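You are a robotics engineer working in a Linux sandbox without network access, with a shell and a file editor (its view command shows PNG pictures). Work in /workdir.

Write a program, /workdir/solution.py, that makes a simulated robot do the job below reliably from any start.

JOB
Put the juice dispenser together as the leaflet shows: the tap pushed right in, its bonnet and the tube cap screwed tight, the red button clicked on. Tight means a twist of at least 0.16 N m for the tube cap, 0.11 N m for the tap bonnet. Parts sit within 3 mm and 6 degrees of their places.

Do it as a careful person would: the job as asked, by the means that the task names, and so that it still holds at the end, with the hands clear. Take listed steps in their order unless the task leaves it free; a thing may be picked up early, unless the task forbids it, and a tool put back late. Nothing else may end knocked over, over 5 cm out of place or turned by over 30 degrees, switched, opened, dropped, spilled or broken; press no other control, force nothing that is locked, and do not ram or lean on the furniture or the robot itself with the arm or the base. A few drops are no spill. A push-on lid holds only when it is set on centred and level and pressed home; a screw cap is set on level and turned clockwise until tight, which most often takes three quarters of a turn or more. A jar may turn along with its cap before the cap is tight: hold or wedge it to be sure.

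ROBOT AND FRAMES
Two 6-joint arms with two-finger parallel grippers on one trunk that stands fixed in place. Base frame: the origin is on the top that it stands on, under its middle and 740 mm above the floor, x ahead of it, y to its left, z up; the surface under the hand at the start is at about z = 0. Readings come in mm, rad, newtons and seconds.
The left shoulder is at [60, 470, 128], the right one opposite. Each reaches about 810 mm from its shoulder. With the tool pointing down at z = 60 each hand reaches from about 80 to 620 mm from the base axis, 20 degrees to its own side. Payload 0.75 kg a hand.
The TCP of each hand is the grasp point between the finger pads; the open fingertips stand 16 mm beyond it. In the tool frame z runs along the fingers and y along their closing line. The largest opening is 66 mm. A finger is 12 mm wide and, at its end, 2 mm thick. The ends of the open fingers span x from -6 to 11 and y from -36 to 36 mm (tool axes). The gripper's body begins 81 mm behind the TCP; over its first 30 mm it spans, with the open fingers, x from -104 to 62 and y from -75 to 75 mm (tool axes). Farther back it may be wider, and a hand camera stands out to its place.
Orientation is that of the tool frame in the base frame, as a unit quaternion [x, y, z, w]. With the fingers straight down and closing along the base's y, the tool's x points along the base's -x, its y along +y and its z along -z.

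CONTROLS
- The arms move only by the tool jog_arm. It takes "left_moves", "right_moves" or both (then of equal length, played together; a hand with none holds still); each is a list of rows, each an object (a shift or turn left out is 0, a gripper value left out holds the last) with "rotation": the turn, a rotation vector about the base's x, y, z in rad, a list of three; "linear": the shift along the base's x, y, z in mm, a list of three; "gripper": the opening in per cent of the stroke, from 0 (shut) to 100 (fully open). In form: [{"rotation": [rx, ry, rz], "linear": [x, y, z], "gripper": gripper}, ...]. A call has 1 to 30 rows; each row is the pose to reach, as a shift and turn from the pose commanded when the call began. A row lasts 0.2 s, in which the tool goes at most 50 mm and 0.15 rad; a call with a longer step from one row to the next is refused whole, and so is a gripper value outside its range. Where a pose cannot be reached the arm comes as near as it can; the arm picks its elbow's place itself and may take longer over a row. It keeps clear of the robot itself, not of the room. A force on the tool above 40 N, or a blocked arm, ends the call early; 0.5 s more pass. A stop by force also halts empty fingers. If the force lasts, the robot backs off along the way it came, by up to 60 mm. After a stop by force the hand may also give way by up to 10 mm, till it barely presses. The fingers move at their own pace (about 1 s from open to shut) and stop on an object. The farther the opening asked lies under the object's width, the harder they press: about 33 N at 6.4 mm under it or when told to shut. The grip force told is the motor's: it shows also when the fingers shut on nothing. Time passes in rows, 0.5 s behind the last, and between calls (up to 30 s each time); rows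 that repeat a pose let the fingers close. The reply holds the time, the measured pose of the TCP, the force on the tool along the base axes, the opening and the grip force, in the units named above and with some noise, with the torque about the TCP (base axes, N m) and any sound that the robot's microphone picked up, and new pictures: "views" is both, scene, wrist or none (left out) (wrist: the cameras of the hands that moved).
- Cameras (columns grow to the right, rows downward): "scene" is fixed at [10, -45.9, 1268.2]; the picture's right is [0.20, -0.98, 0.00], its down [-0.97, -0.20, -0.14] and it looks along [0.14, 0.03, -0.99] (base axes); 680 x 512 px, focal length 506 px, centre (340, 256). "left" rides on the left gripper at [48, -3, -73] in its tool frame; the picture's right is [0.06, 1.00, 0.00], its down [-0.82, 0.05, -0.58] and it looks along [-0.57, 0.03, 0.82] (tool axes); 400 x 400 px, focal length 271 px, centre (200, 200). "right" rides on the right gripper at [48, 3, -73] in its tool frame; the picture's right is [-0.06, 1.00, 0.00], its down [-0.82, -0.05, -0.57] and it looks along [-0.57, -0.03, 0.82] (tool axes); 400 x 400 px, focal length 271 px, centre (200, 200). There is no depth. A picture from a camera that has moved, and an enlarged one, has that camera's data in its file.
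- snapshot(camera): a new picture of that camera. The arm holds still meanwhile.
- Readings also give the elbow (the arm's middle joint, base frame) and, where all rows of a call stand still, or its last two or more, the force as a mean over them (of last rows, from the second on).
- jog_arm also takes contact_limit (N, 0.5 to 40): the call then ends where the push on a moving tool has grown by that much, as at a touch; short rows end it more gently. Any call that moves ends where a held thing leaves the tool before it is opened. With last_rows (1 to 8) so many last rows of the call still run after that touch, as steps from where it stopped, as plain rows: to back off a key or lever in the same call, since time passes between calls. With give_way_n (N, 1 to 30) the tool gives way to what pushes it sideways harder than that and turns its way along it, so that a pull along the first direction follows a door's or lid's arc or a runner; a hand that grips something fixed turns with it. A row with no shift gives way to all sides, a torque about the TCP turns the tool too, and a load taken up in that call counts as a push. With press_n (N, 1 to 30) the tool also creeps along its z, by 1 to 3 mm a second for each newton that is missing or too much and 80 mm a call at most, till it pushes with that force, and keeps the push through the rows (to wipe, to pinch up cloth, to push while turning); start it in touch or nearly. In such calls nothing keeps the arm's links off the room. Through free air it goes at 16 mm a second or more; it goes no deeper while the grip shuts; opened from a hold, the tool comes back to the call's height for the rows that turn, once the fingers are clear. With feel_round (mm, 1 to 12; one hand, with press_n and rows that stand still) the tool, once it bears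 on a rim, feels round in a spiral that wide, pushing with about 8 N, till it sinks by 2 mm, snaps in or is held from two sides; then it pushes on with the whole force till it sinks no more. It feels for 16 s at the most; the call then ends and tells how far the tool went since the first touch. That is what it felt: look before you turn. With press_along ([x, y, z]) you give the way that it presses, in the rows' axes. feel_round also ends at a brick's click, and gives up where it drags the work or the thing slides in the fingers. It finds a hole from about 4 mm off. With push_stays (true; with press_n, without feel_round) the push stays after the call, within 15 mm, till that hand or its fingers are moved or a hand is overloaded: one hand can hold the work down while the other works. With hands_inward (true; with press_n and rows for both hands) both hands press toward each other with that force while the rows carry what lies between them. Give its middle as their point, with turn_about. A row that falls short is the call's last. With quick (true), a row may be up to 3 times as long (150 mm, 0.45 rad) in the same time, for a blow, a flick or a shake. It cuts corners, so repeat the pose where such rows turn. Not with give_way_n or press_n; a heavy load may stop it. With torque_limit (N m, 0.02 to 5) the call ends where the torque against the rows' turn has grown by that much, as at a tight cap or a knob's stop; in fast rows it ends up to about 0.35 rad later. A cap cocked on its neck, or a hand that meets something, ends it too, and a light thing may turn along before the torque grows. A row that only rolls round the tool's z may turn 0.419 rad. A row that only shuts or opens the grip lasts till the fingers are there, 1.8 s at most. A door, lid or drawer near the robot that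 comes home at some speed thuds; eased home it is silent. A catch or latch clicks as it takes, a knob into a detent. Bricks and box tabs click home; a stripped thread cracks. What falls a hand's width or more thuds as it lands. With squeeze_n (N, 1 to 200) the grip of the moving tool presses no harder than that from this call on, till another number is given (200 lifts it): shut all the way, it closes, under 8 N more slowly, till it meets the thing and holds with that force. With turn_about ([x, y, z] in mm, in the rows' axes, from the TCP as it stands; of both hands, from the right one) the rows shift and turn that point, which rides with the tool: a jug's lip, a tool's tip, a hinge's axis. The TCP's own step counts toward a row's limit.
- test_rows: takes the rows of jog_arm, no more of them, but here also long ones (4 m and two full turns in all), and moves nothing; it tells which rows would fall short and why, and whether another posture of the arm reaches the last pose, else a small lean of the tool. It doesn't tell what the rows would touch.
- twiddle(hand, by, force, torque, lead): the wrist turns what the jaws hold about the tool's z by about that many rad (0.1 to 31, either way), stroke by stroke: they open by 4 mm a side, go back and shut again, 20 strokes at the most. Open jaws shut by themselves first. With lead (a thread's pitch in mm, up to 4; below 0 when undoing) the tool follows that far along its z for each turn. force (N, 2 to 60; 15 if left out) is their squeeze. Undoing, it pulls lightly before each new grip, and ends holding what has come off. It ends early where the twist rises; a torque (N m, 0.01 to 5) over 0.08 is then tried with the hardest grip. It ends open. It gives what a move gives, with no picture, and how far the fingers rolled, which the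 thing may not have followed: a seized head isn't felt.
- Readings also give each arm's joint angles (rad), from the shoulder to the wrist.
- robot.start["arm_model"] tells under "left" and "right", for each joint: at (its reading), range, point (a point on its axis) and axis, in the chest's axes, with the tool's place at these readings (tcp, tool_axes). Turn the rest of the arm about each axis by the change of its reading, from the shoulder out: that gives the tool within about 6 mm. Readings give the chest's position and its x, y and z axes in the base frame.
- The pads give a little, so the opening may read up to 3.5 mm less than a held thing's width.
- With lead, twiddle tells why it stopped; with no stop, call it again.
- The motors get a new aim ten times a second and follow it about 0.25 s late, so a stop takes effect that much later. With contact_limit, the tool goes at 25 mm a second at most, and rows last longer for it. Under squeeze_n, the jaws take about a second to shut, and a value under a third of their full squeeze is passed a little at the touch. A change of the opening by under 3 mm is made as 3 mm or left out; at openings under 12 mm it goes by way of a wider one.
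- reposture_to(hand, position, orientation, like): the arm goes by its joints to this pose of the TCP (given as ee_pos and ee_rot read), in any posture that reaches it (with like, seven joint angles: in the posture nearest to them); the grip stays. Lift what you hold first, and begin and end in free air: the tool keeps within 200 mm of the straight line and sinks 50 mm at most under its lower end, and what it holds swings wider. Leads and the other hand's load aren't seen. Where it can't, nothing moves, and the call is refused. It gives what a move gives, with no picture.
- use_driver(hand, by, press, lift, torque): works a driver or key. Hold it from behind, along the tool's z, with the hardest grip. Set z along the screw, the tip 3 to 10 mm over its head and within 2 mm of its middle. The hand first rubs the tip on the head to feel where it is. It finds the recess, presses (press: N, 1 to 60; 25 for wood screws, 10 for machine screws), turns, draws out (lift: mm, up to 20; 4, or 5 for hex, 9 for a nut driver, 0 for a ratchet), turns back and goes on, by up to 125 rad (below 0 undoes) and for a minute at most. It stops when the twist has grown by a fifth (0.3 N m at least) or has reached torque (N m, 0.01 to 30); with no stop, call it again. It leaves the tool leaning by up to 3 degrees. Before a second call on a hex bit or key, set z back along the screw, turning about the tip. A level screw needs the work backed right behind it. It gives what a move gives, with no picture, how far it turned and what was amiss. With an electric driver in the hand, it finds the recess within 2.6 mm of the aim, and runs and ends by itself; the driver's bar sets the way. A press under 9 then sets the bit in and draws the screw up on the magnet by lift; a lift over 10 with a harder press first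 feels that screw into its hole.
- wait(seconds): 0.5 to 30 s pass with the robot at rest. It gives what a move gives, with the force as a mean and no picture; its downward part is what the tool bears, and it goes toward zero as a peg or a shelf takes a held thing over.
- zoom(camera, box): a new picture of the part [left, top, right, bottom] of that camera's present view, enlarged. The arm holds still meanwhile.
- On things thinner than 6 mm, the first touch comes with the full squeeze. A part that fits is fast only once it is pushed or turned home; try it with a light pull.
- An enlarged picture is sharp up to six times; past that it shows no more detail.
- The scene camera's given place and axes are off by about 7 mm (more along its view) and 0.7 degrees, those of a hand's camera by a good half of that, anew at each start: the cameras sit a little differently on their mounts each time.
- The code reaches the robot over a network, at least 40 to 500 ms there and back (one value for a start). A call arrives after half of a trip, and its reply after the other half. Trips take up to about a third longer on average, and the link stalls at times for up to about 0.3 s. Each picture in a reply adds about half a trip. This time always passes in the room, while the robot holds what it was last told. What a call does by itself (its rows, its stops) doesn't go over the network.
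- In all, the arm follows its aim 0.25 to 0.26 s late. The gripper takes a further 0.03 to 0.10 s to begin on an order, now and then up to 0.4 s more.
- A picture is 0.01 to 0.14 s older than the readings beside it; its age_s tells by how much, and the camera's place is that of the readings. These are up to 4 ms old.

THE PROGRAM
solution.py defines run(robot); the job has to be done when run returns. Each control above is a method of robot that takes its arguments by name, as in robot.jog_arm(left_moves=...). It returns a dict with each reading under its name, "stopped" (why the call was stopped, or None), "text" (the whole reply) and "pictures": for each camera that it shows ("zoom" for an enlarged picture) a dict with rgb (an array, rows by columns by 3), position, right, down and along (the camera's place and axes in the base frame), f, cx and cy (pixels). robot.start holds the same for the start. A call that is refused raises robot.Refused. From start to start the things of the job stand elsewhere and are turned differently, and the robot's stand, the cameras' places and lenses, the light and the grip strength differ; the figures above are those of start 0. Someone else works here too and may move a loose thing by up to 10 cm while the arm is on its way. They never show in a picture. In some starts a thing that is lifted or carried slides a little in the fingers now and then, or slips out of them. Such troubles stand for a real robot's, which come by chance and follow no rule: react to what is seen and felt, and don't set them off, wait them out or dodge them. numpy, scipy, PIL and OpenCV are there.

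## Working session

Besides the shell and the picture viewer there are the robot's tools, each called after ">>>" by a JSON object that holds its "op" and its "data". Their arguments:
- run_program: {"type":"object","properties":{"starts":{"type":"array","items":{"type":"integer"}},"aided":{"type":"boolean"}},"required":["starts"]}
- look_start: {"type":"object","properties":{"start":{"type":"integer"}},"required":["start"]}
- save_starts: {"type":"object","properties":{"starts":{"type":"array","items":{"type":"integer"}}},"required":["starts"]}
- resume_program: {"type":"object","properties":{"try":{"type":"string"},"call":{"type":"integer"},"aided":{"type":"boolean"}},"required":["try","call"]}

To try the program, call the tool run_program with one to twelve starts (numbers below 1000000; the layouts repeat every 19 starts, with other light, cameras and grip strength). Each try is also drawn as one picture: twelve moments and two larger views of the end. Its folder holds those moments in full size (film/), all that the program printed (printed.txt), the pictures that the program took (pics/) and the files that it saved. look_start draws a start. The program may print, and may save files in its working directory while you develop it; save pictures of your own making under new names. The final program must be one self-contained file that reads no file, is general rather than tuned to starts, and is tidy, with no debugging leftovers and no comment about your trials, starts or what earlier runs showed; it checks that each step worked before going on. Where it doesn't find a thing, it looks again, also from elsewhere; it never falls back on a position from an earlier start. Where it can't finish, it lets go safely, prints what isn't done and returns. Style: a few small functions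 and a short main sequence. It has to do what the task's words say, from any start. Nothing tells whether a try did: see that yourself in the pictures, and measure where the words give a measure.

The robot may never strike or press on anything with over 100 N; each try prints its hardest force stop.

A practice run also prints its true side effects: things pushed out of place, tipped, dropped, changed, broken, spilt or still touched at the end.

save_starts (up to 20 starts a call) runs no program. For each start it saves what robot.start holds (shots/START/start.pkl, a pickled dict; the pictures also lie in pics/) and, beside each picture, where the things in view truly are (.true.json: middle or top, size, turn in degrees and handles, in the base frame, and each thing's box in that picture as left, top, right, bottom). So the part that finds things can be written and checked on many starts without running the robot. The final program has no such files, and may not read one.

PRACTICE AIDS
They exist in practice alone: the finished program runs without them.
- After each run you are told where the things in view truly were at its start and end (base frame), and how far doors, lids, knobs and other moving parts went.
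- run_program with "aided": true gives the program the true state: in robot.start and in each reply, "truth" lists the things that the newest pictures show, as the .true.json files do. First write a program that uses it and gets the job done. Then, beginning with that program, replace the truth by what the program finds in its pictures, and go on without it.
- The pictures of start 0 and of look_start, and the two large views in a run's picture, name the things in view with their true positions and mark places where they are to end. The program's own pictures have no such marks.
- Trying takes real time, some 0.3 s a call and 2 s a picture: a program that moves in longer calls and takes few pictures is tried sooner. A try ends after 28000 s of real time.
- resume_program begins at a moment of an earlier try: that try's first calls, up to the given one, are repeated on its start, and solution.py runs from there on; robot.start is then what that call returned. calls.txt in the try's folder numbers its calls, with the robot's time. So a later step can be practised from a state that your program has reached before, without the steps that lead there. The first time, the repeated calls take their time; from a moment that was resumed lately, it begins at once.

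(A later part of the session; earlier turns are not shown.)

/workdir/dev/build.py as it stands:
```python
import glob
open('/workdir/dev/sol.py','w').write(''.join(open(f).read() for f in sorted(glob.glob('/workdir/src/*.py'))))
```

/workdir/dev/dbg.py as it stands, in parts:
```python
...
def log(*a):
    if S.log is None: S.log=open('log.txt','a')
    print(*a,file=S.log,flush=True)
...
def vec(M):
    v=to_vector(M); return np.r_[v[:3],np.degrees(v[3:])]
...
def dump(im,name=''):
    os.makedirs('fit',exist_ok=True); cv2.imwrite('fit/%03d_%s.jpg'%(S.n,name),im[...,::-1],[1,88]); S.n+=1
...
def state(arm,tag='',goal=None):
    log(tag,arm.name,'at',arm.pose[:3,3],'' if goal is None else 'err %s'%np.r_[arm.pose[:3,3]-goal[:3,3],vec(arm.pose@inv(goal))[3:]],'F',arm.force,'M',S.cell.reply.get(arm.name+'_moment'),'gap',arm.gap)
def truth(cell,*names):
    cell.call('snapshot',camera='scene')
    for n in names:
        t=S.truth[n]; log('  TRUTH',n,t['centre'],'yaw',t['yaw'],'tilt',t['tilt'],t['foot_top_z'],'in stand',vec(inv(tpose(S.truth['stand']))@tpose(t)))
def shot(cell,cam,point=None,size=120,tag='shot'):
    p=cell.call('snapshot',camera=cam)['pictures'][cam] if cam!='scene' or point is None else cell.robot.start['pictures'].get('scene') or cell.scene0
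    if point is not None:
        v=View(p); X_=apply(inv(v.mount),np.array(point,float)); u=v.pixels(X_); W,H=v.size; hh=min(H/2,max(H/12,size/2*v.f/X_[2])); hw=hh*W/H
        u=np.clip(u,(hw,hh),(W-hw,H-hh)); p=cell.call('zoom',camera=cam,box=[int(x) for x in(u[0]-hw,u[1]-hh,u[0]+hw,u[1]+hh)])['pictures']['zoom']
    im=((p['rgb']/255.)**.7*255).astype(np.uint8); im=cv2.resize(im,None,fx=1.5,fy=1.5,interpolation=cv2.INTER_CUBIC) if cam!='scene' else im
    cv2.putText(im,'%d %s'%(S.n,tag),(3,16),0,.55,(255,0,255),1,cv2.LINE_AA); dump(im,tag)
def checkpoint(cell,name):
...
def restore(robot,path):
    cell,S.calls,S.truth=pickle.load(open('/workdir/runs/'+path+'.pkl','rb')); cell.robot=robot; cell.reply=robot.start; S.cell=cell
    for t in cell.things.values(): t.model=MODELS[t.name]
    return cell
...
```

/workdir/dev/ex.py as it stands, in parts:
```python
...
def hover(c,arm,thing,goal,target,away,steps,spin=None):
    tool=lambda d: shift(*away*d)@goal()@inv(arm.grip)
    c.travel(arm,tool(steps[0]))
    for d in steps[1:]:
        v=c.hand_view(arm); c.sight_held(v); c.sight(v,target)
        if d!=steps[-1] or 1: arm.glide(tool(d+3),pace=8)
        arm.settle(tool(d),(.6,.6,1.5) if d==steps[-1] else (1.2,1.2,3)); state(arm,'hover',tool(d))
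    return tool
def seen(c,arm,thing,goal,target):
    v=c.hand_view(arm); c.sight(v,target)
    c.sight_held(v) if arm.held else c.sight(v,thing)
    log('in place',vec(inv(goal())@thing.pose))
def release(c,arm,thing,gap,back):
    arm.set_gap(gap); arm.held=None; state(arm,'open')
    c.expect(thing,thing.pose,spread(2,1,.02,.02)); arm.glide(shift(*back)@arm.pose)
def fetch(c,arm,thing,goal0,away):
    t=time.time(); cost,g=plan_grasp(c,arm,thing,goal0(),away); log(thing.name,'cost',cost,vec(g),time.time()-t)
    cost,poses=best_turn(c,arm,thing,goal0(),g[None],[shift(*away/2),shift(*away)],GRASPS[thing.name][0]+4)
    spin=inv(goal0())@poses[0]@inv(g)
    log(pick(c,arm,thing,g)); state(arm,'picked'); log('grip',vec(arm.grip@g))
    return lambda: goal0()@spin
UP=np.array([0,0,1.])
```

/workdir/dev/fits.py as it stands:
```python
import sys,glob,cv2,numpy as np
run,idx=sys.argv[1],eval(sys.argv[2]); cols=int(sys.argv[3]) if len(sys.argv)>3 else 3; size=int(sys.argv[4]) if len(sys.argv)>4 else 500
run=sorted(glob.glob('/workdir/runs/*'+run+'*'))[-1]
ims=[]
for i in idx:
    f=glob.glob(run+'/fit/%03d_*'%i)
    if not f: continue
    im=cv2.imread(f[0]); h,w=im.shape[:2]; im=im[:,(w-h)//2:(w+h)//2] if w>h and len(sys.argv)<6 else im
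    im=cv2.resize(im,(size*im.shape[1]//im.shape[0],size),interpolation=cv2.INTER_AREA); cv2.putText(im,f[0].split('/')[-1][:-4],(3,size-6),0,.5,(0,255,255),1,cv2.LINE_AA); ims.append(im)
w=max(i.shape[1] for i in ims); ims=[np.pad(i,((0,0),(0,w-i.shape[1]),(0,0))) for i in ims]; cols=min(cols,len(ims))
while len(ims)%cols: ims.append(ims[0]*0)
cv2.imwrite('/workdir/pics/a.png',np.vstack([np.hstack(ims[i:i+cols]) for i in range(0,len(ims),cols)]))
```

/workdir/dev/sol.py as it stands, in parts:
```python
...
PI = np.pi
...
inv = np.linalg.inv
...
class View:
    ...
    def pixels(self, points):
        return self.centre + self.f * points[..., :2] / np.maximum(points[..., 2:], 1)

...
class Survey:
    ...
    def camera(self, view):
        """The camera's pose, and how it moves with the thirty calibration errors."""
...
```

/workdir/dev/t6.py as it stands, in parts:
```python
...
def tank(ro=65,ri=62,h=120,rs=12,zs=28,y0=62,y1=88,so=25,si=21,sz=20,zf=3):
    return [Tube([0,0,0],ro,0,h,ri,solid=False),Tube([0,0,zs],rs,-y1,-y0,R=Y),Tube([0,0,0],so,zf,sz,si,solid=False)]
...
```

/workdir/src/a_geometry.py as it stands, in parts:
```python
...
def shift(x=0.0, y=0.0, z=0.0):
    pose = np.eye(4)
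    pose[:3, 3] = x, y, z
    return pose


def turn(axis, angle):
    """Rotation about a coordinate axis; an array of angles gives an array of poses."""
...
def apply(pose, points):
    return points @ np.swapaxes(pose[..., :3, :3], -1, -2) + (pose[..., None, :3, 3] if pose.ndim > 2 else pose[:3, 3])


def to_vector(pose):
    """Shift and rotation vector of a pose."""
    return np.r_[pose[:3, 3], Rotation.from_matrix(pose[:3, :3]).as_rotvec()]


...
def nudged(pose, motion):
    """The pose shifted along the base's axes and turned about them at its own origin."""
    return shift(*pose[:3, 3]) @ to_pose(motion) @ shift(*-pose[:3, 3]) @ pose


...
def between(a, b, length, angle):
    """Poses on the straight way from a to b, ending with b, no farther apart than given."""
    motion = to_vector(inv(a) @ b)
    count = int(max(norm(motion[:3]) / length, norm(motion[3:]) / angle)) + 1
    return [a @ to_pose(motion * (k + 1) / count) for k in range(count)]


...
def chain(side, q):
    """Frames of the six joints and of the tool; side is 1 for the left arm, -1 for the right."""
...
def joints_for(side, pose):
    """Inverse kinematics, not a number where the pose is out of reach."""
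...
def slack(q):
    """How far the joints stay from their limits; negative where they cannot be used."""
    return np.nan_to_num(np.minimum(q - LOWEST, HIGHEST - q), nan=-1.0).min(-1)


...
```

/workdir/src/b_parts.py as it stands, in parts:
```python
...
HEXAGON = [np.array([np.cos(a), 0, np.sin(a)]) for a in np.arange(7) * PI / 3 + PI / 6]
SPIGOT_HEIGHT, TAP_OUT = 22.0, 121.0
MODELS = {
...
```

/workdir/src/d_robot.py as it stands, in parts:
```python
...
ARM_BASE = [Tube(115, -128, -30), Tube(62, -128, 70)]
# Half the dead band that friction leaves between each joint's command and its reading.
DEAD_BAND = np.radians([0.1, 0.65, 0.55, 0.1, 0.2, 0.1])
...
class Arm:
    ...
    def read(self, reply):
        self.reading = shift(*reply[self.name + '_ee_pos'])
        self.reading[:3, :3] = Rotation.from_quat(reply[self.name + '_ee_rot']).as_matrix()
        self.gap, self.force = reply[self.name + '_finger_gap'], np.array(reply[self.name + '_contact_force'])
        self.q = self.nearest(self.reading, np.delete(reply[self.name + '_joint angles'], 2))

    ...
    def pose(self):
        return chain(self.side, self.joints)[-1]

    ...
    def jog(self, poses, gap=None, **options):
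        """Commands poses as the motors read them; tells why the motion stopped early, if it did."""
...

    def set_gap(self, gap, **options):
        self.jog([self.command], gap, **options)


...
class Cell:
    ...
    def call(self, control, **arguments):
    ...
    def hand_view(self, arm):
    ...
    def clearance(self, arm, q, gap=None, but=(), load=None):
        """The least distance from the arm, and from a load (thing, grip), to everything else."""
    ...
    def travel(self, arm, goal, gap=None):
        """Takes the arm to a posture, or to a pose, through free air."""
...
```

```bash
cd /workdir; cat $(ls -d runs/* | tail -1)/log.txt;  python3 dev/fits.py 024 "range(6)" 3 500
```

```text
  #224 t=405 jog_arm {'press_n': 4, 'press_along': [0.9773100785604083, -0.21179255597292881, 0.0029872359635939607]} STOP: None | 
  fit 0 left tap score 0.80 n 240 surprise 0.9 moved [ 0.1 -0.8 -0.3  0.2 -0.5  1.6] vs truth [ 3.3  3.8 -1.1  0.5  0.1  0.5]
press 4 tap in goal [ -0.4 -13.7  -1.7   0.3  -0.2   1.7] F [-2.7 -4.6  1.4]
  TRUTH tap [148.0, -3.0, 152.0] yaw -101.0 tilt 1 [124.0, 181.0] in stand [   1.2 -134.9  156.3    0.     0.     2. ]
  TRUTH tank [249.0, -26.0, 196.0] yaw -104.0 tilt 1 [135.0, 256.0] in stand [  0.3   1.9 136.    0.    0.   -1. ]
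[215.0, -18.0, 74.0] -103.0
  #227 t=408 jog_arm {'press_n': 7, 'press_along': [0.9773100785604083, -0.21179255597292881, 0.0029872359635939607]} STOP: None | 
  fit 1 left tap score 0.80 n 214 surprise 0.6 moved [-0.  -0.5  0.4  0.1 -0.   0.7] vs truth [ 3.6  3.5 -0.7  0.6  0.1  1.7]
press 7 tap in goal [ 1.4 -3.4 -2.3  0.5 -0.2  2. ] F [-2.9 -4.5  0.6]
  TRUTH tap [158.0, -7.0, 151.0] yaw -102.0 tilt 1 [123.0, 180.0] in stand [   2.5 -124.3  155.3    0.     0.     1. ]
  TRUTH tank [248.0, -27.0, 195.0] yaw -103.0 tilt 0 [135.0, 256.0] in stand [  1.3   1.2 135.    0.    0.    0. ]
[215.0, -18.0, 74.0] -103.0
  #230 t=411 jog_arm {'press_n': 10, 'press_along': [0.9773100785604083, -0.21179255597292881, 0.0029872359635939607]} STOP: None | 
  fit 2 left tap score 0.77 n 190 surprise 0.7 moved [-0.1 -0.1 -0.2 -0.3  0.6  1.5] vs truth [ 3.8  3.2 -0.9  0.3  0.7  0.5]
press 10 tap in goal [ 4.2 -0.  -2.5  0.1  0.4  1.7] F [-5.2 -9.   0.8]
  TRUTH tap [161.0, -10.0, 151.0] yaw -101.0 tilt 1 [123.0, 180.0] in stand [   5.1 -120.7  155.3    0.     0.     2. ]
  TRUTH tank [248.0, -27.0, 195.0] yaw -101.0 tilt 0 [135.0, 255.0] in stand [  1.    1.2 135.    0.    0.    2. ]
[215.0, -18.0, 74.0] -103.0
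  #233 t=414 jog_arm {'press_n': 14, 'press_along': [0.9773100785604083, -0.21179255597292881, 0.0029872359635939607]} STOP: None | 
  fit 3 left tap score 0.73 n 191 surprise 1.5 moved [ 0.2 -0.5 -0.2 -0.5  0.3  3.8] vs truth [ 3.6  3.5 -1.1  0.   0.7  0. ]
press 14 tap in goal [ 8.7  0.2 -2.6 -0.2  0.4  3.2] F [ -7.1 -13.5   2. ]
  TRUTH tap [160.0, -14.0, 151.0] yaw -99.0 tilt 1 [123.0, 179.0] in stand [  10.  -120.7  155.3    0.     0.     4. ]
  TRUTH tank [248.0, -28.0, 195.0] yaw -99.0 tilt 0 [135.0, 255.0] in stand [  1.5   1.4 135.    0.    0.    4. ]
[215.0, -18.0, 74.0] -103.0
  #236 t=417 jog_arm {'press_n': 18, 'press_along': [0.9773100785604083, -0.21179255597292881, 0.0029872359635939607]} STOP: None | 
  fit 4 left tap score 0.72 n 132 surprise 0.5 moved [ 0.2  0.2  0.4 -0.4 -0.3 -0. ] vs truth [ 3.6  3.1 -1.  -0.2  0.2 -0.7]
press 18 tap in goal [10.5  6.4 -1.6 -0.4 -0.2  2.5] F [-10.5 -19.    3.2]
  TRUTH tap [166.0, -17.0, 152.0] yaw -99.0 tilt 1 [123.0, 180.0] in stand [   8.8 -120.   156.3    0.     0.     4. ]
  TRUTH tank [253.0, -31.0, 195.0] yaw -99.0 tilt 0 [135.0, 256.0] in stand [  0.6   1.2 135.    0.    0.    4. ]
[220.0, -22.0, 74.0] -103.0
  #239 t=421 jog_arm {'press_n': 24, 'press_along': [0.9773100785604083, -0.21179255597292881, 0.0029872359635939607]} STOP: None | 
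  fit 5 left tap score 0.52 n 131 surprise 0.6 moved [-0.3 -0.1  0.2 -0.5  0.1  0.4] vs truth [ 3.6  3.3 -0.4 -0.5 -0.1 -0.6]
press 24 tap in goal [11.7 24.2 -0.1 -0.7 -0.4  2.7] F [ -9.8 -19.5   3.8]
  TRUTH tap [183.0, -22.0, 153.0] yaw -99.0 tilt 1 [125.0, 182.0] in stand [   8.8 -120.   155.8    0.     0.     4. ]
  TRUTH tank [271.0, -37.0, 196.0] yaw -100.0 tilt 1 [135.0, 257.0] in stand [  1.5   2.4 134.5   0.    0.    3. ]
[237.0, -27.0, 75.0] -103.0
```

View /workdir/pics/a.png

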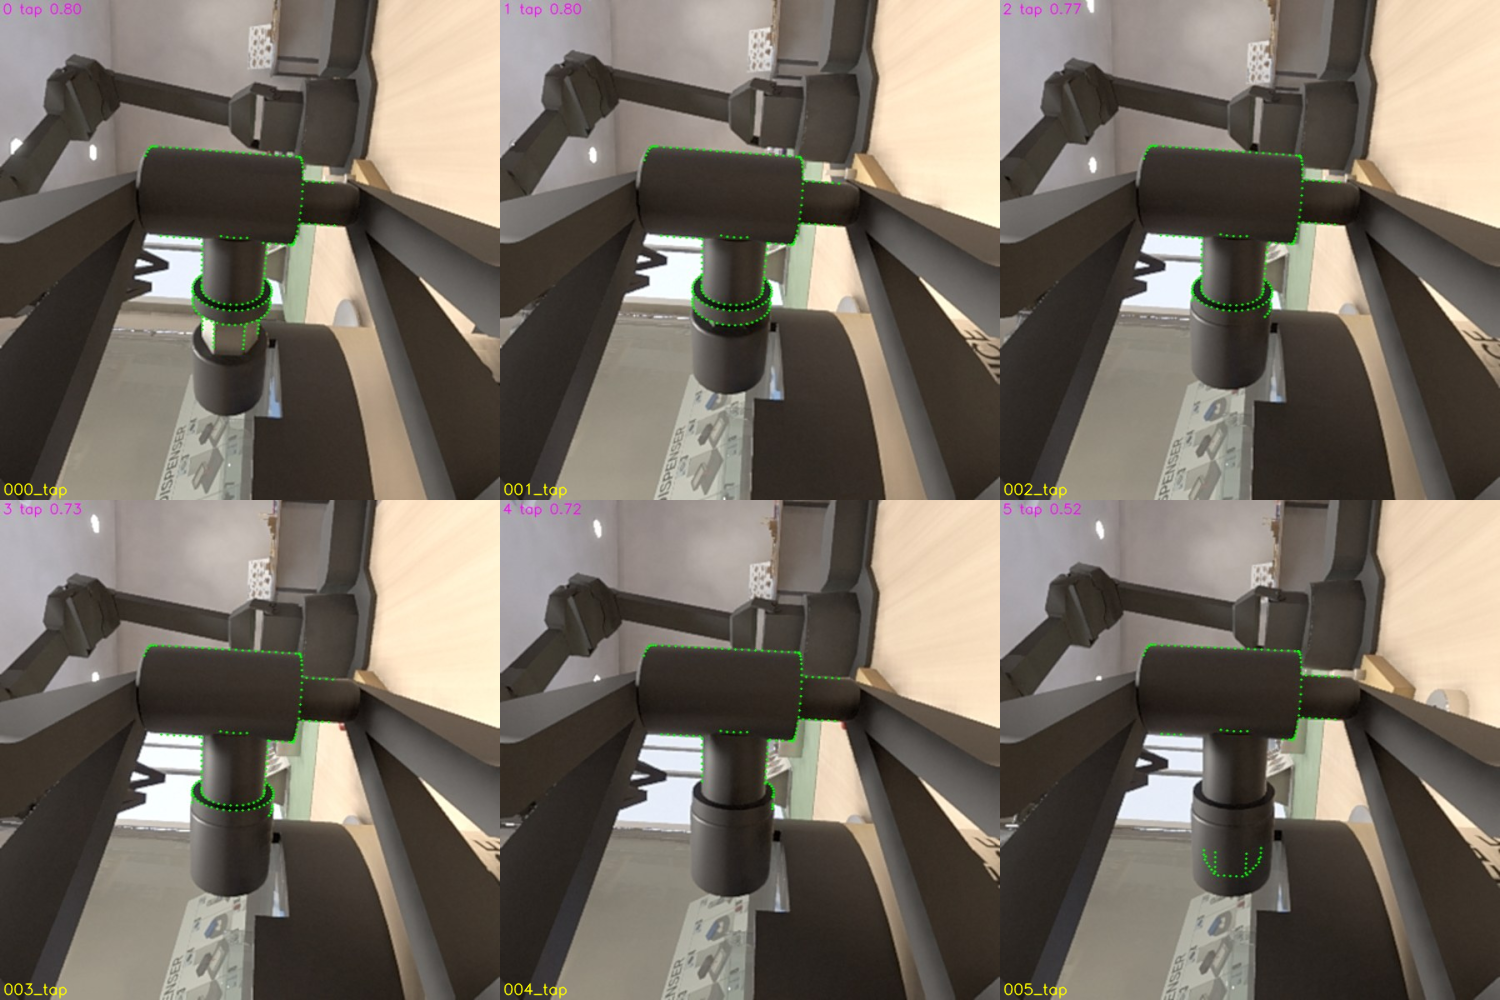

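```bash
cd /workdir; cat > solution.py <<'E'
import sys; sys.path.insert(0,'/workdir/dev')
from ex import *
def run(robot):
    c=restore(robot,'023_start16/taphover'); T=c.things; st=T['stand']; tap=T['tap']; tank=T['tank']; L,R=c.arms
    goal=lambda: tank.pose@shift(0,-TAP_OUT,SPIGOT_HEIGHT); out=-tank.pose[:3,1]; tool=goal()@inv(L.grip); Rm=tank.pose[:3,:3]
    lag0=L.command[:3,3]-L.pose[:3,3]
    def step(d):
        e=np.r_[tool[:3,3]-L.pose[:3,3],to_vector(tool@inv(L.pose))[3:]]; e[:3]-=out*(e[:3]@out); e*=.5; e[:3]-=out*d
        L.jog([nudged(L.command,e)]*2)
        log('pos',(L.pose[:3,3]-tool[:3,3])@Rm,'lag',(L.command[:3,3]-L.pose[:3,3]-lag0)@Rm,'F',L.force@Rm,'ang',vec(L.pose@inv(tool))[3:])
    for i in range(22):
        step(2)
        if -L.force@Rm[:,1]>14: break
    log({k:v for k,v in c.reply.items() if k not in('truth','pictures')})
    truth(c,'tap','tank')
    for i in range(16):
        step(-2)
        if L.force@Rm[:,1]>7: break
    truth(c,'tap','tank'); shot(c,'left')
E
```

```text
(no output)
```

>>> {"op": "resume_program", "data": {"try": "runs/023_start16", "call": 223, "aided": true}}

```text
start 16: the program ran to its end; ended at 454 s after 41 calls; force stops 0; side effects: jd tap is still touched; picture: runs/025_start16/film.png
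truly, at the start (base frame, mm): dispenser stand middle [215.0, -18.0, 74.0], turned -103.0 degrees; drip pan middle [481.0, 12.0, 8.0], turned -77.0 degrees; drip grid middle [195.0, 154.0, 11.0], turned 150.0 degrees; cooling block middle [174.0, 347.0, 11.0], turned -171.0 degrees; juice tank middle [375.0, 314.0, 60.0], turned -27.0 degrees; tap body middle [367.0, -488.0, 12.0], turned 29.0 degrees; valve plunger middle [135.0, -342.0, 35.0], turned -112.0 degrees; ice tube middle [467.0, -103.0, 60.0], turned -118.0 degrees; tank lid middle [360.0, -320.0, 24.0], turned -101.0 degrees; tap bonnet middle [168.0, -184.0, 8.0], turned 80.0 degrees; tap button middle [185.0, -425.0, 8.0], turned -87.0 degrees; tube cap middle [336.0, -194.0, 8.0], turned -1.0 degrees; tap holder middle [167.0, -317.0, 14.0], turned -112.0 degrees; leaflet middle [565.0, -388.0, 133.0], turned -90.0 degrees
truly, at the end (base frame, mm): dispenser stand middle [215.0, -18.0, 74.0], turned -103.0 degrees; drip pan middle [141.0, 0.0, 14.0], turned -103.0 degrees; drip grid middle [141.0, 0.0, 21.0], turned 77.0 degrees; cooling block middle [258.0, -29.0, 123.0], turned -103.0 degrees; juice tank middle [247.0, -27.0, 196.0], turned -102.0 degrees; tap body middle [153.0, -6.0, 154.0], turned -103.0 degrees; valve plunger middle [135.0, -342.0, 35.0], turned -112.0 degrees; ice tube middle [467.0, -103.0, 60.0], turned -118.0 degrees; tank lid middle [360.0, -320.0, 24.0], turned -101.0 degrees; tap bonnet middle [168.0, -184.0, 8.0], turned 80.0 degrees; tap button middle [185.0, -425.0, 8.0], turned -87.0 degrees; tube cap middle [336.0, -194.0, 8.0], turned -1.0 degrees; tap holder middle [167.0, -317.0, 14.0], turned -112.0 degrees; leaflet middle [565.0, -388.0, 133.0], turned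 -90.0 degrees
```

```bash
cd /workdir; cat $(ls -d runs/* | tail -1)/log.txt
```

```text
pos [  0.1 -23.2  -0.6] lag [-0.2  0.4  0.3] F [-2.7 -2.6  1.5] ang [ 0.1 -0.3  0.1]
pos [  0.  -20.9  -0. ] lag [-0.2  0.2  0. ] F [-3.  -2.6  1.4] ang [ 0.2  0.2 -0.3]
pos [ -0.4 -20.1   0.1] lag [ 0.3  1.3 -0.1] F [-2.4 -3.5  2.4] ang [ 0.1  0.  -0.4]
pos [  0.2 -19.8  -0. ] lag [-0.1  3.  -0. ] F [-3.8 -3.4  1.2] ang [ 0.1  0.  -0.4]
pos [  0.6 -19.5  -0.4] lag [-0.6  4.7  0.3] F [-4.1 -4.3  2. ] ang [ 0.2 -0.1 -0.5]
pos [ -0.6 -14.1  -1.1] lag [0.3 1.3 1.3] F [-3.5 -3.3  1.5] ang [0.  0.2 0.1]
pos [ -0.1 -12.1   0.3] lag [0.1 1.3 0.4] F [-2.1 -3.2  0.4] ang [-0.   0.4  0.3]
pos [ -0.3 -11.3   0.3] lag [0.4 2.6 0.3] F [-3.  -3.2  0.3] ang [-0.1 -0.1 -0.1]
pos [-0.1 -9.1  0.3] lag [0.3 2.3 0.1] F [-1.8 -3.4  0.9] ang [-0.  0. -0.]
pos [ 0.4 -8.   0. ] lag [-0.2  3.2  0.2] F [-3.6 -3.   1.9] ang [-0.1 -0.1  0.1]
pos [ 0.8 -6.5 -0.4] lag [-0.8  3.7  0.7] F [-3.6 -3.3  0.7] ang [ 0.1 -0.1 -0.1]
pos [ 1.1 -5.9 -0.6] lag [-1.5  5.1  1.1] F [-2.9 -4.7  1.7] ang [ 0.   0.1 -0.3]
pos [ 1.1 -5.3 -0.6] lag [-2.   6.5  1.3] F [-2.3 -4.7  0.4] ang [ 0.1 -0.  -0.5]
pos [ 0.8 -4.4 -0.3] lag [-2.3  7.6  1.3] F [-1.  -3.5 -0.1] ang [-0.  -0.  -0.5]
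pos [ 0.9 -4.4 -0.1] lag [-2.8  9.6  1.2] F [-1.9 -5.1  1.6] ang [-0.   0.1 -0.4]
pos [ 0.6 -3.8 -0.4] lag [-3.  11.1  1.6] F [-1.6 -4.  -0.3] ang [-0.  -0.  -0.5]
pos [ 0.5 -3.3 -0.5] lag [-3.2 12.5  1.8] F [-2.5 -4.5 -0.5] ang [ 0.   0.2 -0.4]
pos [ 0.2 -2.3 -0. ] lag [-3.2 13.5  1.7] F [-1.7 -6.1  0.4] ang [ 0.   0.4 -0.4]
pos [ 0.2 -2.2 -0. ] lag [-3.3 15.4  1.7] F [-2.9 -6.8  2.3] ang [ 0.   0.3 -0.5]
pos [ 0.9 -1.3 -0.5] lag [-4.  16.5  2.2] F [-3.6 -8.5  0.5] ang [ 0.   0.3 -0.5]
pos [ 1.2 -0.9 -1.6] lag [-4.7 18.1  3.5] F [-2.5 -8.3 -1.1] ang [ 0.3 -0.2 -0.4]
pos [ 1.1 -0.4 -1.6] lag [-5.2 19.6  4.3] F [-1.8 -8.  -1. ] ang [ 0.3 -0.3 -0.5]
{'stopped': None, 'text': "time_s: 431.2\nleft_ee_pos: [134.9, 4.0, 148.2]\nleft_ee_rot: [-0.128, -0.688, 0.694, 0.165]\nleft_contact_force: [-7.4, 3.4, -1.0]\nleft_moment: [-0.18, 0.24, -0.07]\nleft_finger_gap: 54.8\nleft_gripper_force: 31.5\nleft_joint angles: [1.068, 0.333, 0.0, 2.21, 2.142, 1.239, -1.028]\nleft_elbow: [133.8, 335.1, 392.2]\nright_ee_pos: [243.8, -250.9, 259.2]\nright_ee_rot: [-0.005, 1.0, 0.018, 0.004]\nright_contact_force: [3.7, 4.5, 2.7]\nright_moment: [-0.01, 0.12, 0.06]\nright_finger_gap: 66.0\nright_gripper_force: 0.0\nright_joint angles: [0.86, -0.26, 0.0, 1.745, 0.017, 1.621, 0.85]\nright_elbow: [47.0, -485.0, 432.9]\nleft joints allow a turn about the tool's z of: [1.92, -4.014]\nchest position: [0.1, -0.0, 127.9]\nchest axes: [[1.0, 0.0, 0.0], [0.0, 1.0, 0.0], [0.0, 0.0, 1.0]]", 'time_s': 431.2, 'left_ee_pos': [134.9, 4.0, 148.2], 'left_ee_rot': [-0.128, -0.688, 0.694, 0.165], 'left_contact_force': [-7.4, 3.4, -1.0], 'left_moment': [-0.18, 0.24, -0.07], 'left_finger_gap': 54.8, 'left_gripper_force': 31.5, 'left_joint angles': [1.068, 0.333, 0.0, 2.21, 2.142, 1.239, -1.028], 'left_elbow': [133.8, 335.1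, 392.2], 'right_ee_pos': [243.8, -250.9, 259.2], 'right_ee_rot': [-0.005, 1.0, 0.018, 0.004], 'right_contact_force': [3.7, 4.5, 2.7], 'right_moment': [-0.01, 0.12, 0.06], 'right_finger_gap': 66.0, 'right_gripper_force': 0.0, 'right_joint angles': [0.86, -0.26, 0.0, 1.745, 0.017, 1.621, 0.85], 'right_elbow': [47.0, -485.0, 432.9], "left joints allow a turn about the tool's z of": [1.92, -4.014], 'chest position': [0.1, -0.0, 127.9], 'chest axes': [[1.0, 0.0, 0.0], [0.0, 1.0, 0.0], [0.0, 0.0, 1.0]]}
  TRUTH tap [160.0, -7.0, 152.0] yaw -102.0 tilt 1 [123.0, 180.0] in stand [   2.  -122.4  156.3    0.     0.     1. ]
  TRUTH tank [248.0, -27.0, 196.0] yaw -103.0 tilt 1 [135.0, 257.0] in stand [  1.3   1.2 136.    0.    0.    0. ]
pos [ 0.8 -0.  -1.1] lag [-5.5 17.2  4.6] F [-0.5 -6.5 -0.5] ang [ 0.1 -0.2 -0.4]
pos [ 1.6  0.2 -1. ] lag [-6.7 15.   5. ] F [ 2.  -2.3 -2.4] ang [-0.1 -0.1  0.2]
pos [ 0.7  0.4 -1.8] lag [-6.6 12.8  6.4] F [ 3.6 -1.4 -4. ] ang [-0.2 -0.4  0.6]
pos [ 0.2  0.5 -2.1] lag [-6.5 10.7  7.6] F [ 3.7  0.3 -5. ] ang [-0.1 -0.1  0.6]
pos [-0.9  0.6 -0.9] lag [-5.5  8.6  7.4] F [ 4.7  1.3 -6. ] ang [-0.   0.3  0.7]
pos [-0.9  0.7 -0. ] lag [-5.   6.5  7. ] F [ 5.2  1.9 -5.9] ang [0.2 0.2 0.7]
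pos [-1.3  0.6 -0.2] lag [-4.2  4.6  7.2] F [ 3.5  0.6 -5.8] ang [0.3 0.1 0.6]
pos [-1.7  0.8  0.5] lag [-3.2  2.4  6.6] F [ 4.5  2.  -3.7] ang [0.1 0.3 0.6]
pos [-1.8  0.8  0.4] lag [-2.1  0.4  6.5] F [ 2.7  2.2 -5.5] ang [0.1 0.2 0.6]
pos [-1.8  0.8  0.4] lag [-1.2 -1.6  6.3] F [ 2.  2. -4.] ang [0.1 0.2 0.6]
pos [-1.8  0.7  0.5] lag [-0.3 -3.5  6. ] F [ 2.9  3.  -3.2] ang [0.1 0.2 0.6]
pos [-1.  -0.7  0.7] lag [-0.3 -4.1  5.5] F [ 0.8  1.4 -3.3] ang [0.  0.1 0.4]
pos [-0.2 -2.3  0.6] lag [-0.6 -4.4  5.3] F [ 1.6  1.7 -3.6] ang [-0.1  0.   0.3]
pos [ 0.2 -3.7  0.8] lag [-0.8 -5.1  4.8] F [ 0.1  0.9 -2.5] ang [-0.2 -0.3  0.2]
pos [ 0.5 -3.7  1.1] lag [-1.2 -7.   4.1] F [ 2.3  3.3 -2.9] ang [-0.2 -0.1  0.1]
pos [ 0.8 -6.9  0.2] lag [-1.8 -5.9  4.5] F [ 2.9  2.8 -4.6] ang [-0.1 -0.3 -0.2]
  TRUTH tap [153.0, -6.0, 154.0] yaw -103.0 tilt 0 [126.0, 182.0] in stand [   2.3 -129.4  158.3    0.     0.     0. ]
  TRUTH tank [247.0, -27.0, 196.0] yaw -102.0 tilt 1 [135.0, 258.0] in stand [  1.4   0.2 136.    0.    0.    1. ]
```

```bash
cd /workdir; python3 - <<'E'
s=open('src/d_robot.py').read()
s=s.replace('''    def set_gap(''','''    def push(self, goal, way, force, beyond=4.0, step=3.0):
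        """Presses on along a direction, on the line through the goal, till the force is met or the goal is passed."""
        for _ in range(40):
            error = np.r_[goal[:3, 3] - self.pose[:3, 3], to_vector(goal @ inv(self.pose))[3:]]
            short = error[:3] @ way
            if -self.force @ way > force or short < -beyond:
                break
            error[:3] -= short * way
            error -= error.clip(-PLAY, PLAY)
            command = nudged(self.command, 0.6 * error + np.r_[step * way, 0, 0, 0])
            if self.jog([command, command]):
                break
        return (goal[:3, 3] - self.pose[:3, 3]) @ way

    def relax(self):
        """Takes the strain off the joints without moving."""
        self.jog(between(self.command, chain(self.side, self.q + self.sag)[-1], 6, 0.03))

    def set_gap(''')
s=s.replace('''# Half the dead band''','''PLAY = np.array([0.5] * 3 + [0.008] * 3)
# Half the dead band''')
open('src/d_robot.py','w').write(s)
s=open('src/b_parts.py').read()
s=s.replace("SPIGOT_HEIGHT, TAP_OUT = 22.0, 121.0","SPIGOT_HEIGHT, TAP_OUT = 22.0, 121.5")
open('src/b_parts.py','w').write(s)
E
(cd dev; python3 build.py)
cat > solution.py <<'E'
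import sys; sys.path.insert(0,'/workdir/dev')
from ex import *
def run(robot):
    c=restore(robot,'023_start16/taphover'); T=c.things; st=T['stand']; tap=T['tap']; tank=T['tank']; L,R=c.arms
    goal=lambda: tank.pose@shift(0,-TAP_OUT,SPIGOT_HEIGHT); out=-tank.pose[:3,1]; tool=goal()@inv(L.grip); Rm=tank.pose[:3,:3]
    log('short',L.push(tool,-out,14,6)); state(L,'pushed',tool); truth(c,'tap','tank')
    L.relax(); state(L,'relaxed',tool); truth(c,'tap','tank')
    log('short',L.push(tool,out,8,5,2)); state(L,'pulled',tool); truth(c,'tap','tank'); shot(c,'left')
    log('short',L.push(tool,-out,14,6)); state(L,'pushed',tool); L.relax(); truth(c,'tap','tank')
    seen(c,L,tap,goal,tank); release(c,L,tap,66,-L.pose[:3,2]*50); seen(c,L,tap,goal,tank); truth(c,'tap','tank')
    c.travel(L,shift(250,330,250)@turn(Y,PI))
    checkpoint(c,'tap')
    pl=T['plunger']
    goal=fetch(c,R,pl,lambda: tap.pose@shift(z=-5),UP*55)
    tool=hover(c,R,pl,goal,tap,UP,(55,42,32)); shot(c,'right'); truth(c,'plunger','tap')
    checkpoint(c,'plhover')
E
```

```text
(no output)
```

>>> {"op": "resume_program", "data": {"try": "runs/023_start16", "call": 223, "aided": true}}

```text
start 16: the program ran to its end; ended at 521 s after 87 calls; force stops 0; side effects: jd valve is still touched; picture: runs/026_start16/film.png
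truly, at the start (base frame, mm): dispenser stand middle [215.0, -18.0, 74.0], turned -103.0 degrees; drip pan middle [481.0, 12.0, 8.0], turned -77.0 degrees; drip grid middle [195.0, 154.0, 11.0], turned 150.0 degrees; cooling block middle [174.0, 347.0, 11.0], turned -171.0 degrees; juice tank middle [375.0, 314.0, 60.0], turned -27.0 degrees; tap body middle [367.0, -488.0, 12.0], turned 29.0 degrees; valve plunger middle [135.0, -342.0, 35.0], turned -112.0 degrees; ice tube middle [467.0, -103.0, 60.0], turned -118.0 degrees; tank lid middle [360.0, -320.0, 24.0], turned -101.0 degrees; tap bonnet middle [168.0, -184.0, 8.0], turned 80.0 degrees; tap button middle [185.0, -425.0, 8.0], turned -87.0 degrees; tube cap middle [336.0, -194.0, 8.0], turned -1.0 degrees; tap holder middle [167.0, -317.0, 14.0], turned -112.0 degrees; leaflet middle [565.0, -388.0, 133.0], turned -90.0 degrees
truly, at the end (base frame, mm): dispenser stand middle [215.0, -19.0, 74.0], turned -103.0 degrees; drip pan middle [141.0, 0.0, 14.0], turned -103.0 degrees; drip grid middle [141.0, -1.0, 21.0], turned 77.0 degrees; cooling block middle [259.0, -29.0, 123.0], turned -103.0 degrees; juice tank middle [248.0, -27.0, 195.0], turned -102.0 degrees; tap body middle [162.0, -8.0, 151.0], turned -102.0 degrees; valve plunger middle [139.0, -3.0, 207.0], turned 162.0 degrees; ice tube middle [467.0, -103.0, 60.0], turned -118.0 degrees; tank lid middle [360.0, -320.0, 24.0], turned -101.0 degrees; tap bonnet middle [168.0, -184.0, 8.0], turned 80.0 degrees; tap button middle [185.0, -425.0, 8.0], turned -87.0 degrees; tube cap middle [336.0, -194.0, 8.0], turned -1.0 degrees; tap holder middle [167.0, -316.0, 14.0], turned -112.0 degrees
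checkpoint tap 291
checkpoint plhover 310
```

```bash
cd /workdir; cat $(ls -d runs/* | tail -1)/log.txt;  python3 dev/fits.py 026 "range(3,15)" 4 450
```

```text
short -3.2769482425782903
pushed left at [150.5  -1.9 151.8] err [ 2.7 -3.1 -0.9  0.8 -0.2 -1. ] F [-14.6   4.5  -1.5] M [0.11, 0.0, 0.0] gap 54.8
  TRUTH tap [162.0, -9.0, 152.0] yaw -102.0 tilt 1 [124.0, 181.0] in stand [   2.8 -121.2  156.3    0.     0.     1. ]
  TRUTH tank [249.0, -27.0, 196.0] yaw -102.0 tilt 0 [135.0, 256.0] in stand [  0.2   1.  135.    0.    0.    1. ]
relaxed left at [150.   -2.1 150. ] err [ 2.2 -3.3 -2.7  1.2 -0.9 -0.8] F [ 1.  -2.7 -2.1] M [-0.07, -0.01, -0.08] gap 54.8
  TRUTH tap [161.0, -9.0, 151.0] yaw -102.0 tilt 2 [123.0, 179.0] in stand [   2.8 -121.2  155.3    0.     0.     1. ]
  TRUTH tank [248.0, -27.0, 195.0] yaw -102.0 tilt 0 [135.0, 255.0] in stand [  0.2   1.  135.    0.    0.    1. ]
short -6.494484802996956
pulled left at [141.5   2.6 152. ] err [-6.3  1.4 -0.7  0.6 -0.2 -0.3] F [ 2.4 -4.1 -6.4] M [-0.12, 0.07, -0.13] gap 54.6
  TRUTH tap [153.0, -5.0, 153.0] yaw -103.0 tilt 1 [124.0, 181.0] in stand [   0.3 -129.9  157.3    0.     0.     0. ]
  TRUTH tank [246.0, -26.0, 196.0] yaw -102.0 tilt 1 [135.0, 256.0] in stand [ -0.4  -1.2 136.    0.    0.    1. ]
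short -5.750037762550773
pushed left at [153.1  -1.5 153.5] err [ 5.3 -2.6  0.8  0.3 -0.3 -0.8] F [-14.1   1.2  -2.8] M [-0.19, 0.08, -0.28] gap 54.6
  TRUTH tap [162.0, -8.0, 151.0] yaw -102.0 tilt 2 [123.0, 180.0] in stand [   1.6 -120.4  155.3    0.     0.     1. ]
  TRUTH tank [248.0, -27.0, 195.0] yaw -102.0 tilt 0 [135.0, 255.0] in stand [  0.2   1.  135.    0.    0.    1. ]
  fit 1 left tank score 0.37 n 128 surprise 1.6 moved [ 0.7 -1.  -0.2 -0.   0.1 -0.2] vs truth [ 2.5  1.3  0.2  0.1  0.4 -0.4]
  fit 2 left tap score 0.78 n 193 surprise 1.6 moved [ 0.5 -1.7 -0.1 -1.1  0.1  2.2] vs truth [ 4.2  4.  -1.  -0.1  1.4  1.1]
in place [ 1.7  2.7 -2.7 -0.2  0.9  1.5]
open left at [153.4  -0.7 150.4]  F [ 2.3 -1.7 -2.8] M [0.0, -0.01, -0.03] gap 65.5
  fit 3 left tank score 0.31 n 147 surprise 0.5 moved [-0.   0.3  0.2 -0.1  0.  -0. ] vs truth [ 2.   2.4  0.5  0.   0.4 -0.3]
  fit 4 left tap score 0.57 n 154 surprise 1.6 moved [ 1.9 -2.1 -0.4  0.8 -0.5 -0.6] vs truth [ 5.2  4.2 -1.5  0.6  1.   0.9]
in place [ 3.1  2.1 -3.6  0.6  0.6  1.2]
  TRUTH tap [162.0, -8.0, 151.0] yaw -102.0 tilt 1 [122.0, 179.0] in stand [   1.6 -120.4  155.3    0.     0.     1. ]
  TRUTH tank [248.0, -27.0, 195.0] yaw -102.0 tilt 0 [135.0, 255.0] in stand [  0.2   1.  135.    0.    0.    1. ]
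CHECKPOINT tap call 291
plunger cost 1.4073284941989157 [ -3.3   0.6  52.6 178.2 -15.6  12.5] 0.6493923664093018
  fit 5 right plunger score 0.70 n 52 surprise 0.5 moved [-1.1  3.8  0.1  0.  -0.   0. ] vs truth [ 0.2  1.9  0.1  0.  -0.   0. ]
  fit 6 right plunger score 0.75 n 58 surprise 0.3 moved [ 0.1 -0.2  0.2  0.1 -0.   0. ] vs truth [ 0.3  1.7  0.2  0.1 -0.   0. ]
  fit 7 right plunger score 0.70 n 16 surprise 0.4 moved [-0.3  0.6 -0.1  0.4  0.7  0. ] vs truth [ 0.3  2.7 -0.2  0.6  1.4 -0.2]
True
picked right at [ 140.  -337.9  104.2]  F [-0.1  0.4 -4.6] M None gap 5.5
grip [ 0.4 -0.5 -0.3  0.3 -0.7  0.2]
  fit 8 right plunger score 0.74 n 18 surprise 0.5 moved [ 0.3 -0.8  0.1 -0.7 -0.5 -0.1] vs truth [-4.3  2.  -0.  -0.8  1.8 -3.6]
  fit 9 right tap score 0.71 n 58 surprise 3.0 moved [-3.1 -0.8 -0.6  0.  -0.3 -0.2] vs truth [ 1.9  3.7 -1.9  0.7  0.7  0.8]
hover right at [146.   -9.5 242.1] err [-0.2 -0.8 -0.6 -0.6  0.3  0.1] F [ 4.  11.2  4.9] M [-0.06, -0.06, -0.06] gap 5.5
  fit 10 right plunger score 0.79 n 14 surprise 0.6 moved [-0.7  0.5  0.2  0.3 -0.4  0. ] vs truth [-4.6  2.2  0.1  0.   0.1 -3.1]
  fit 11 right tap score 0.69 n 60 surprise 1.2 moved [-1.  -0.3 -0.  -0.  -0.1  0. ] vs truth [ 2.5  3.7 -1.6  0.7  0.6  0.8]
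hover right at [145.   -7.5 234.2] err [-0.3  0.6  1.5 -0.   0.   0.1] F [ 2.9 11.5  3.8] M [-0.17, 0.06, 0.05] gap 5.5
  TRUTH plunger [139.0, -3.0, 207.0] yaw 162.0 tilt 1 [182.0, 232.0] in stand [   1.5 -122.   182.    -0.    -0.   -95. ]
  TRUTH tap [162.0, -8.0, 151.0] yaw -102.0 tilt 1 [122.0, 179.0] in stand [   1.6 -120.4  155.3    0.     0.     1. ]
CHECKPOINT plhover call 310
```

View /workdir/pics/a.png

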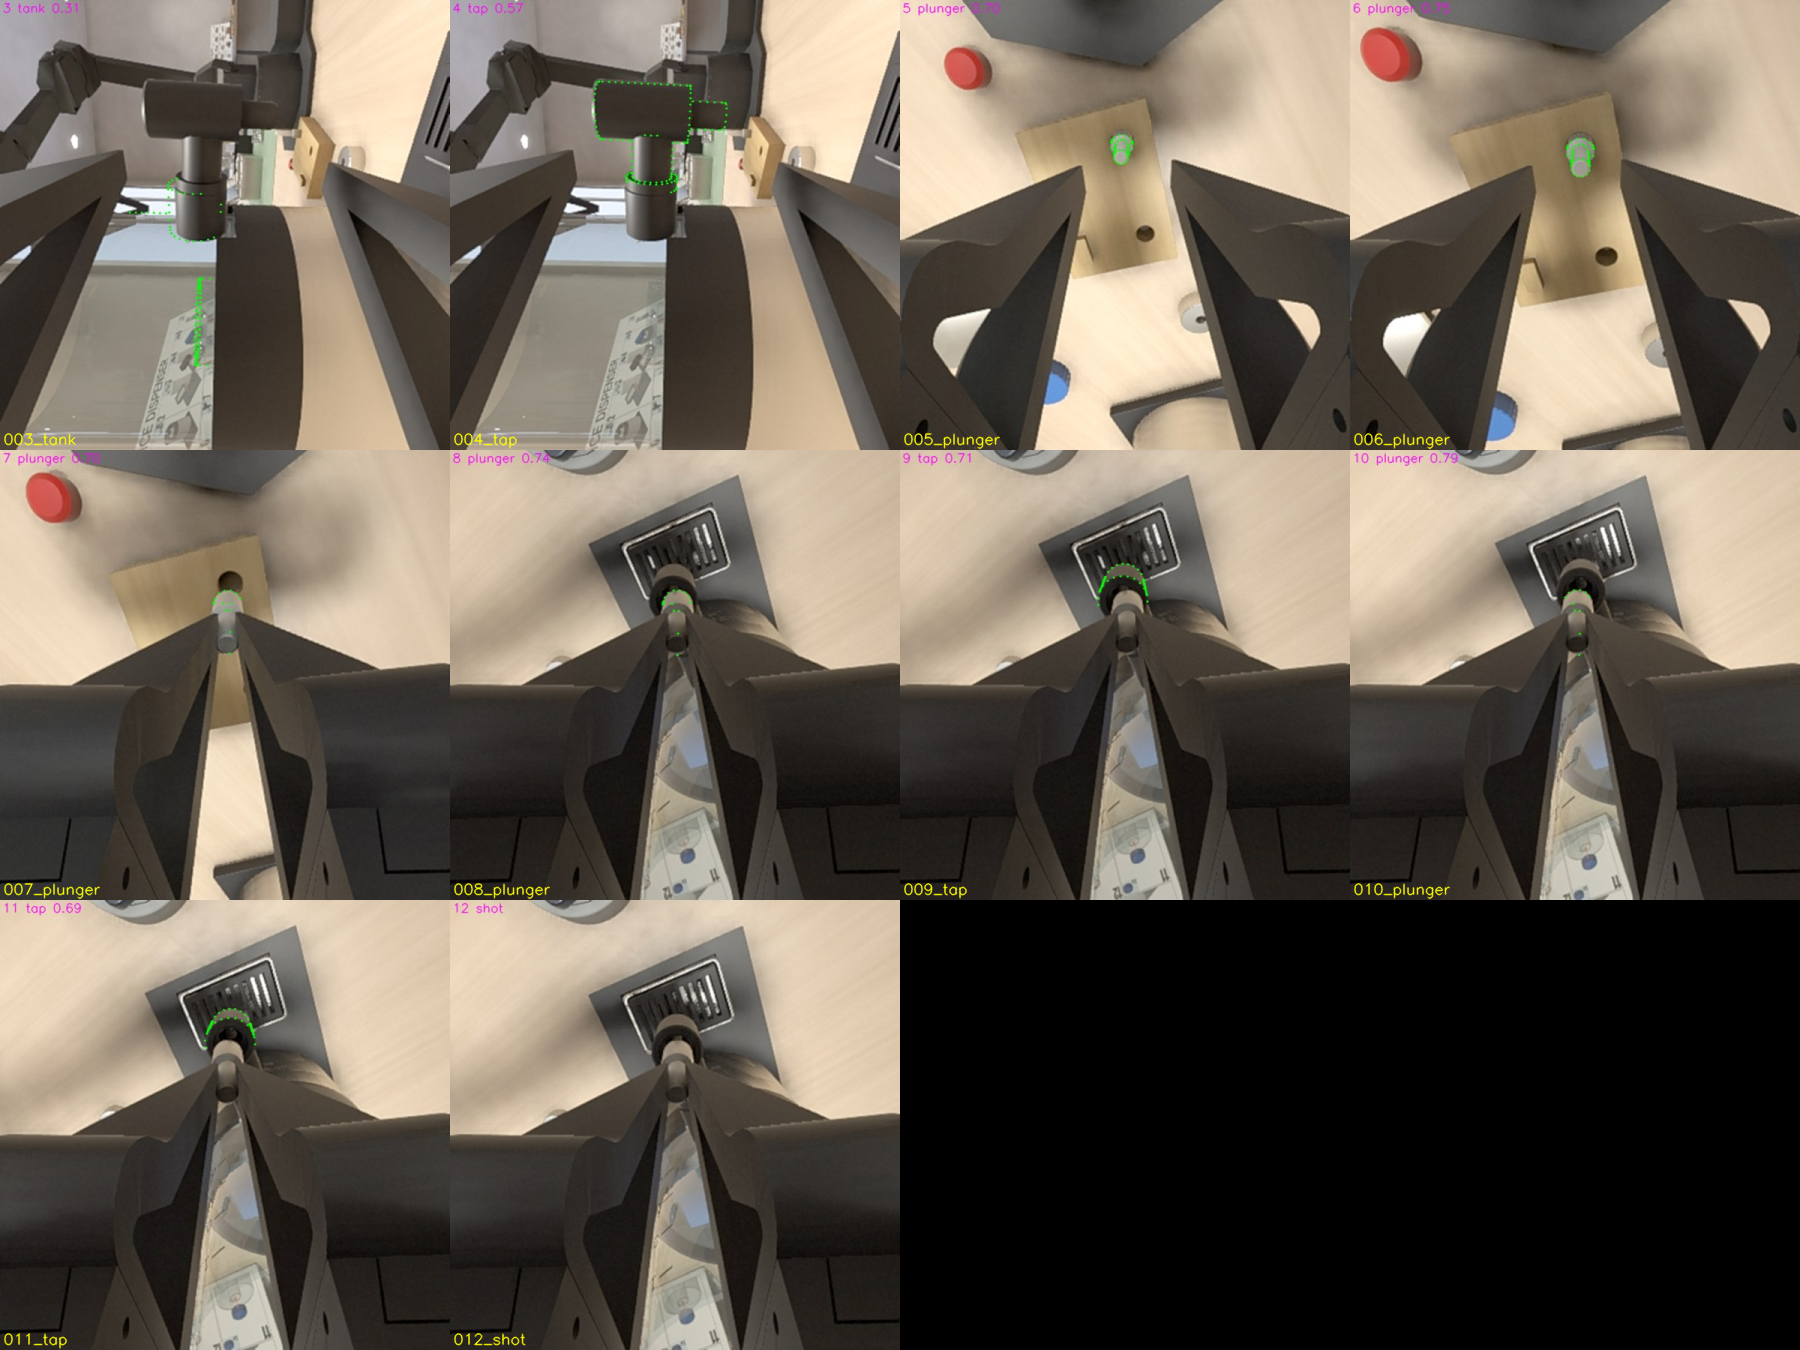

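```bash
cd /workdir; cat > solution.py <<'E'
import sys; sys.path.insert(0,'/workdir/dev')
from ex import *
def side(c,arm,point,direction,dist=(120,150),room=25):
    rnd=c.random; n=4000
    P=turn(Z,rnd.uniform(-PI,PI,n))@turn(Y,rnd.uniform(0.9,1.7,n))@turn(Z,rnd.uniform(-PI,PI,n))@turn(Y,PI)
    P[:,:3,3]=point-np.einsum('nij,nj->ni',P[:,:3,:3],HAND_CAMERA+rnd.uniform(*dist,(n,1))*FREE_SIGHT)
    q=joints_for(arm.side,P); ok=slack(q)>.1; q,P=q[ok],P[ok]; ok=c.clearance(arm,q,66)>room; q,P=q[ok],P[ok]
    c.travel(arm,q[((P[:,:3,:3]@FREE_SIGHT)@direction).argmax()],66)
def zoomed(c,arm,point,tag,half=50):
    v=c.hand_view(arm); u=v.pixels(apply(inv(c.survey.camera(v)[0]),point)); u=np.clip(u,half,400-half)
    p=c.call('zoom',camera=arm.name,box=[int(u[0]-half),int(u[1]-half),int(u[0]+half),int(u[1]+half)])['pictures']['zoom']
    log('zoom',p['rgb'].shape,p['f']); dump(((p['rgb']/255.)**.55*255).astype(np.uint8),tag)
def run(robot):
    c=restore(robot,'026_start16/plhover'); T=c.things; st=T['stand']; tap=T['tap']; tank=T['tank']; L,R=c.arms; pl=T['plunger']; bo=T['bonnet']
    side(c,L,apply(tap.pose,np.array([0,0,30.])),np.array([0,-1,-.2])); top=apply(tap.pose,np.array([0,0,25.]))
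    zoomed(c,L,top,'side'); zoomed(c,R,top,'top',40)
    tool=shift(z=-37)@R.pose
    log('short',R.push(tool,-UP,8,4)); state(R,'pushed',tool); truth(c,'plunger','tap'); zoomed(c,L,top,'side')
    R.relax(); release(c,R,pl,20,UP*40); truth(c,'plunger','tap'); zoomed(c,L,top,'side'); zoomed(c,R,top,'top',40)
    checkpoint(c,'plunger')
E
python3 - <<'E'
s=open('/workdir/solution.py').read(); a=s.index('def side'); b=s.index('def run')
open('/workdir/dev/ex.py','a').write(s[a:b]); open('/workdir/solution.py','w').write(s[:a]+s[b:])
E
```

```text
(no output)
```

>>> {"op": "resume_program", "data": {"try": "runs/026_start16", "call": 310, "aided": true}}

```text
start 16: the program ran to its end; ended at 561 s after 32 calls; force stops 0; side effects: none; picture: runs/027_start16/film.png
truly, at the start (base frame, mm): dispenser stand middle [215.0, -18.0, 74.0], turned -103.0 degrees; drip pan middle [481.0, 12.0, 8.0], turned -77.0 degrees; drip grid middle [195.0, 154.0, 11.0], turned 150.0 degrees; cooling block middle [174.0, 347.0, 11.0], turned -171.0 degrees; juice tank middle [375.0, 314.0, 60.0], turned -27.0 degrees; tap body middle [367.0, -488.0, 12.0], turned 29.0 degrees; valve plunger middle [135.0, -342.0, 35.0], turned -112.0 degrees; ice tube middle [467.0, -103.0, 60.0], turned -118.0 degrees; tank lid middle [360.0, -320.0, 24.0], turned -101.0 degrees; tap bonnet middle [168.0, -184.0, 8.0], turned 80.0 degrees; tap button middle [185.0, -425.0, 8.0], turned -87.0 degrees; tube cap middle [336.0, -194.0, 8.0], turned -1.0 degrees; tap holder middle [167.0, -317.0, 14.0], turned -112.0 degrees; leaflet middle [565.0, -388.0, 133.0], turned -90.0 degrees
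truly, at the end (base frame, mm): dispenser stand middle [215.0, -19.0, 74.0], turned -103.0 degrees; drip pan middle [141.0, 0.0, 14.0], turned -103.0 degrees; drip grid middle [141.0, -1.0, 21.0], turned 77.0 degrees; cooling block middle [259.0, -29.0, 123.0], turned -103.0 degrees; juice tank middle [249.0, -27.0, 195.0], turned -103.0 degrees; tap body middle [162.0, -7.0, 150.0], turned -103.0 degrees; valve plunger middle [140.0, -3.0, 173.0], turned 170.0 degrees; ice tube middle [467.0, -103.0, 60.0], turned -118.0 degrees; tank lid middle [360.0, -320.0, 24.0], turned -101.0 degrees; tap bonnet middle [168.0, -184.0, 8.0], turned 80.0 degrees; tube cap middle [336.0, -194.0, 8.0], turned -1.0 degrees; tap holder middle [167.0, -316.0, 14.0], turned -112.0 degrees
checkpoint plunger 342
```

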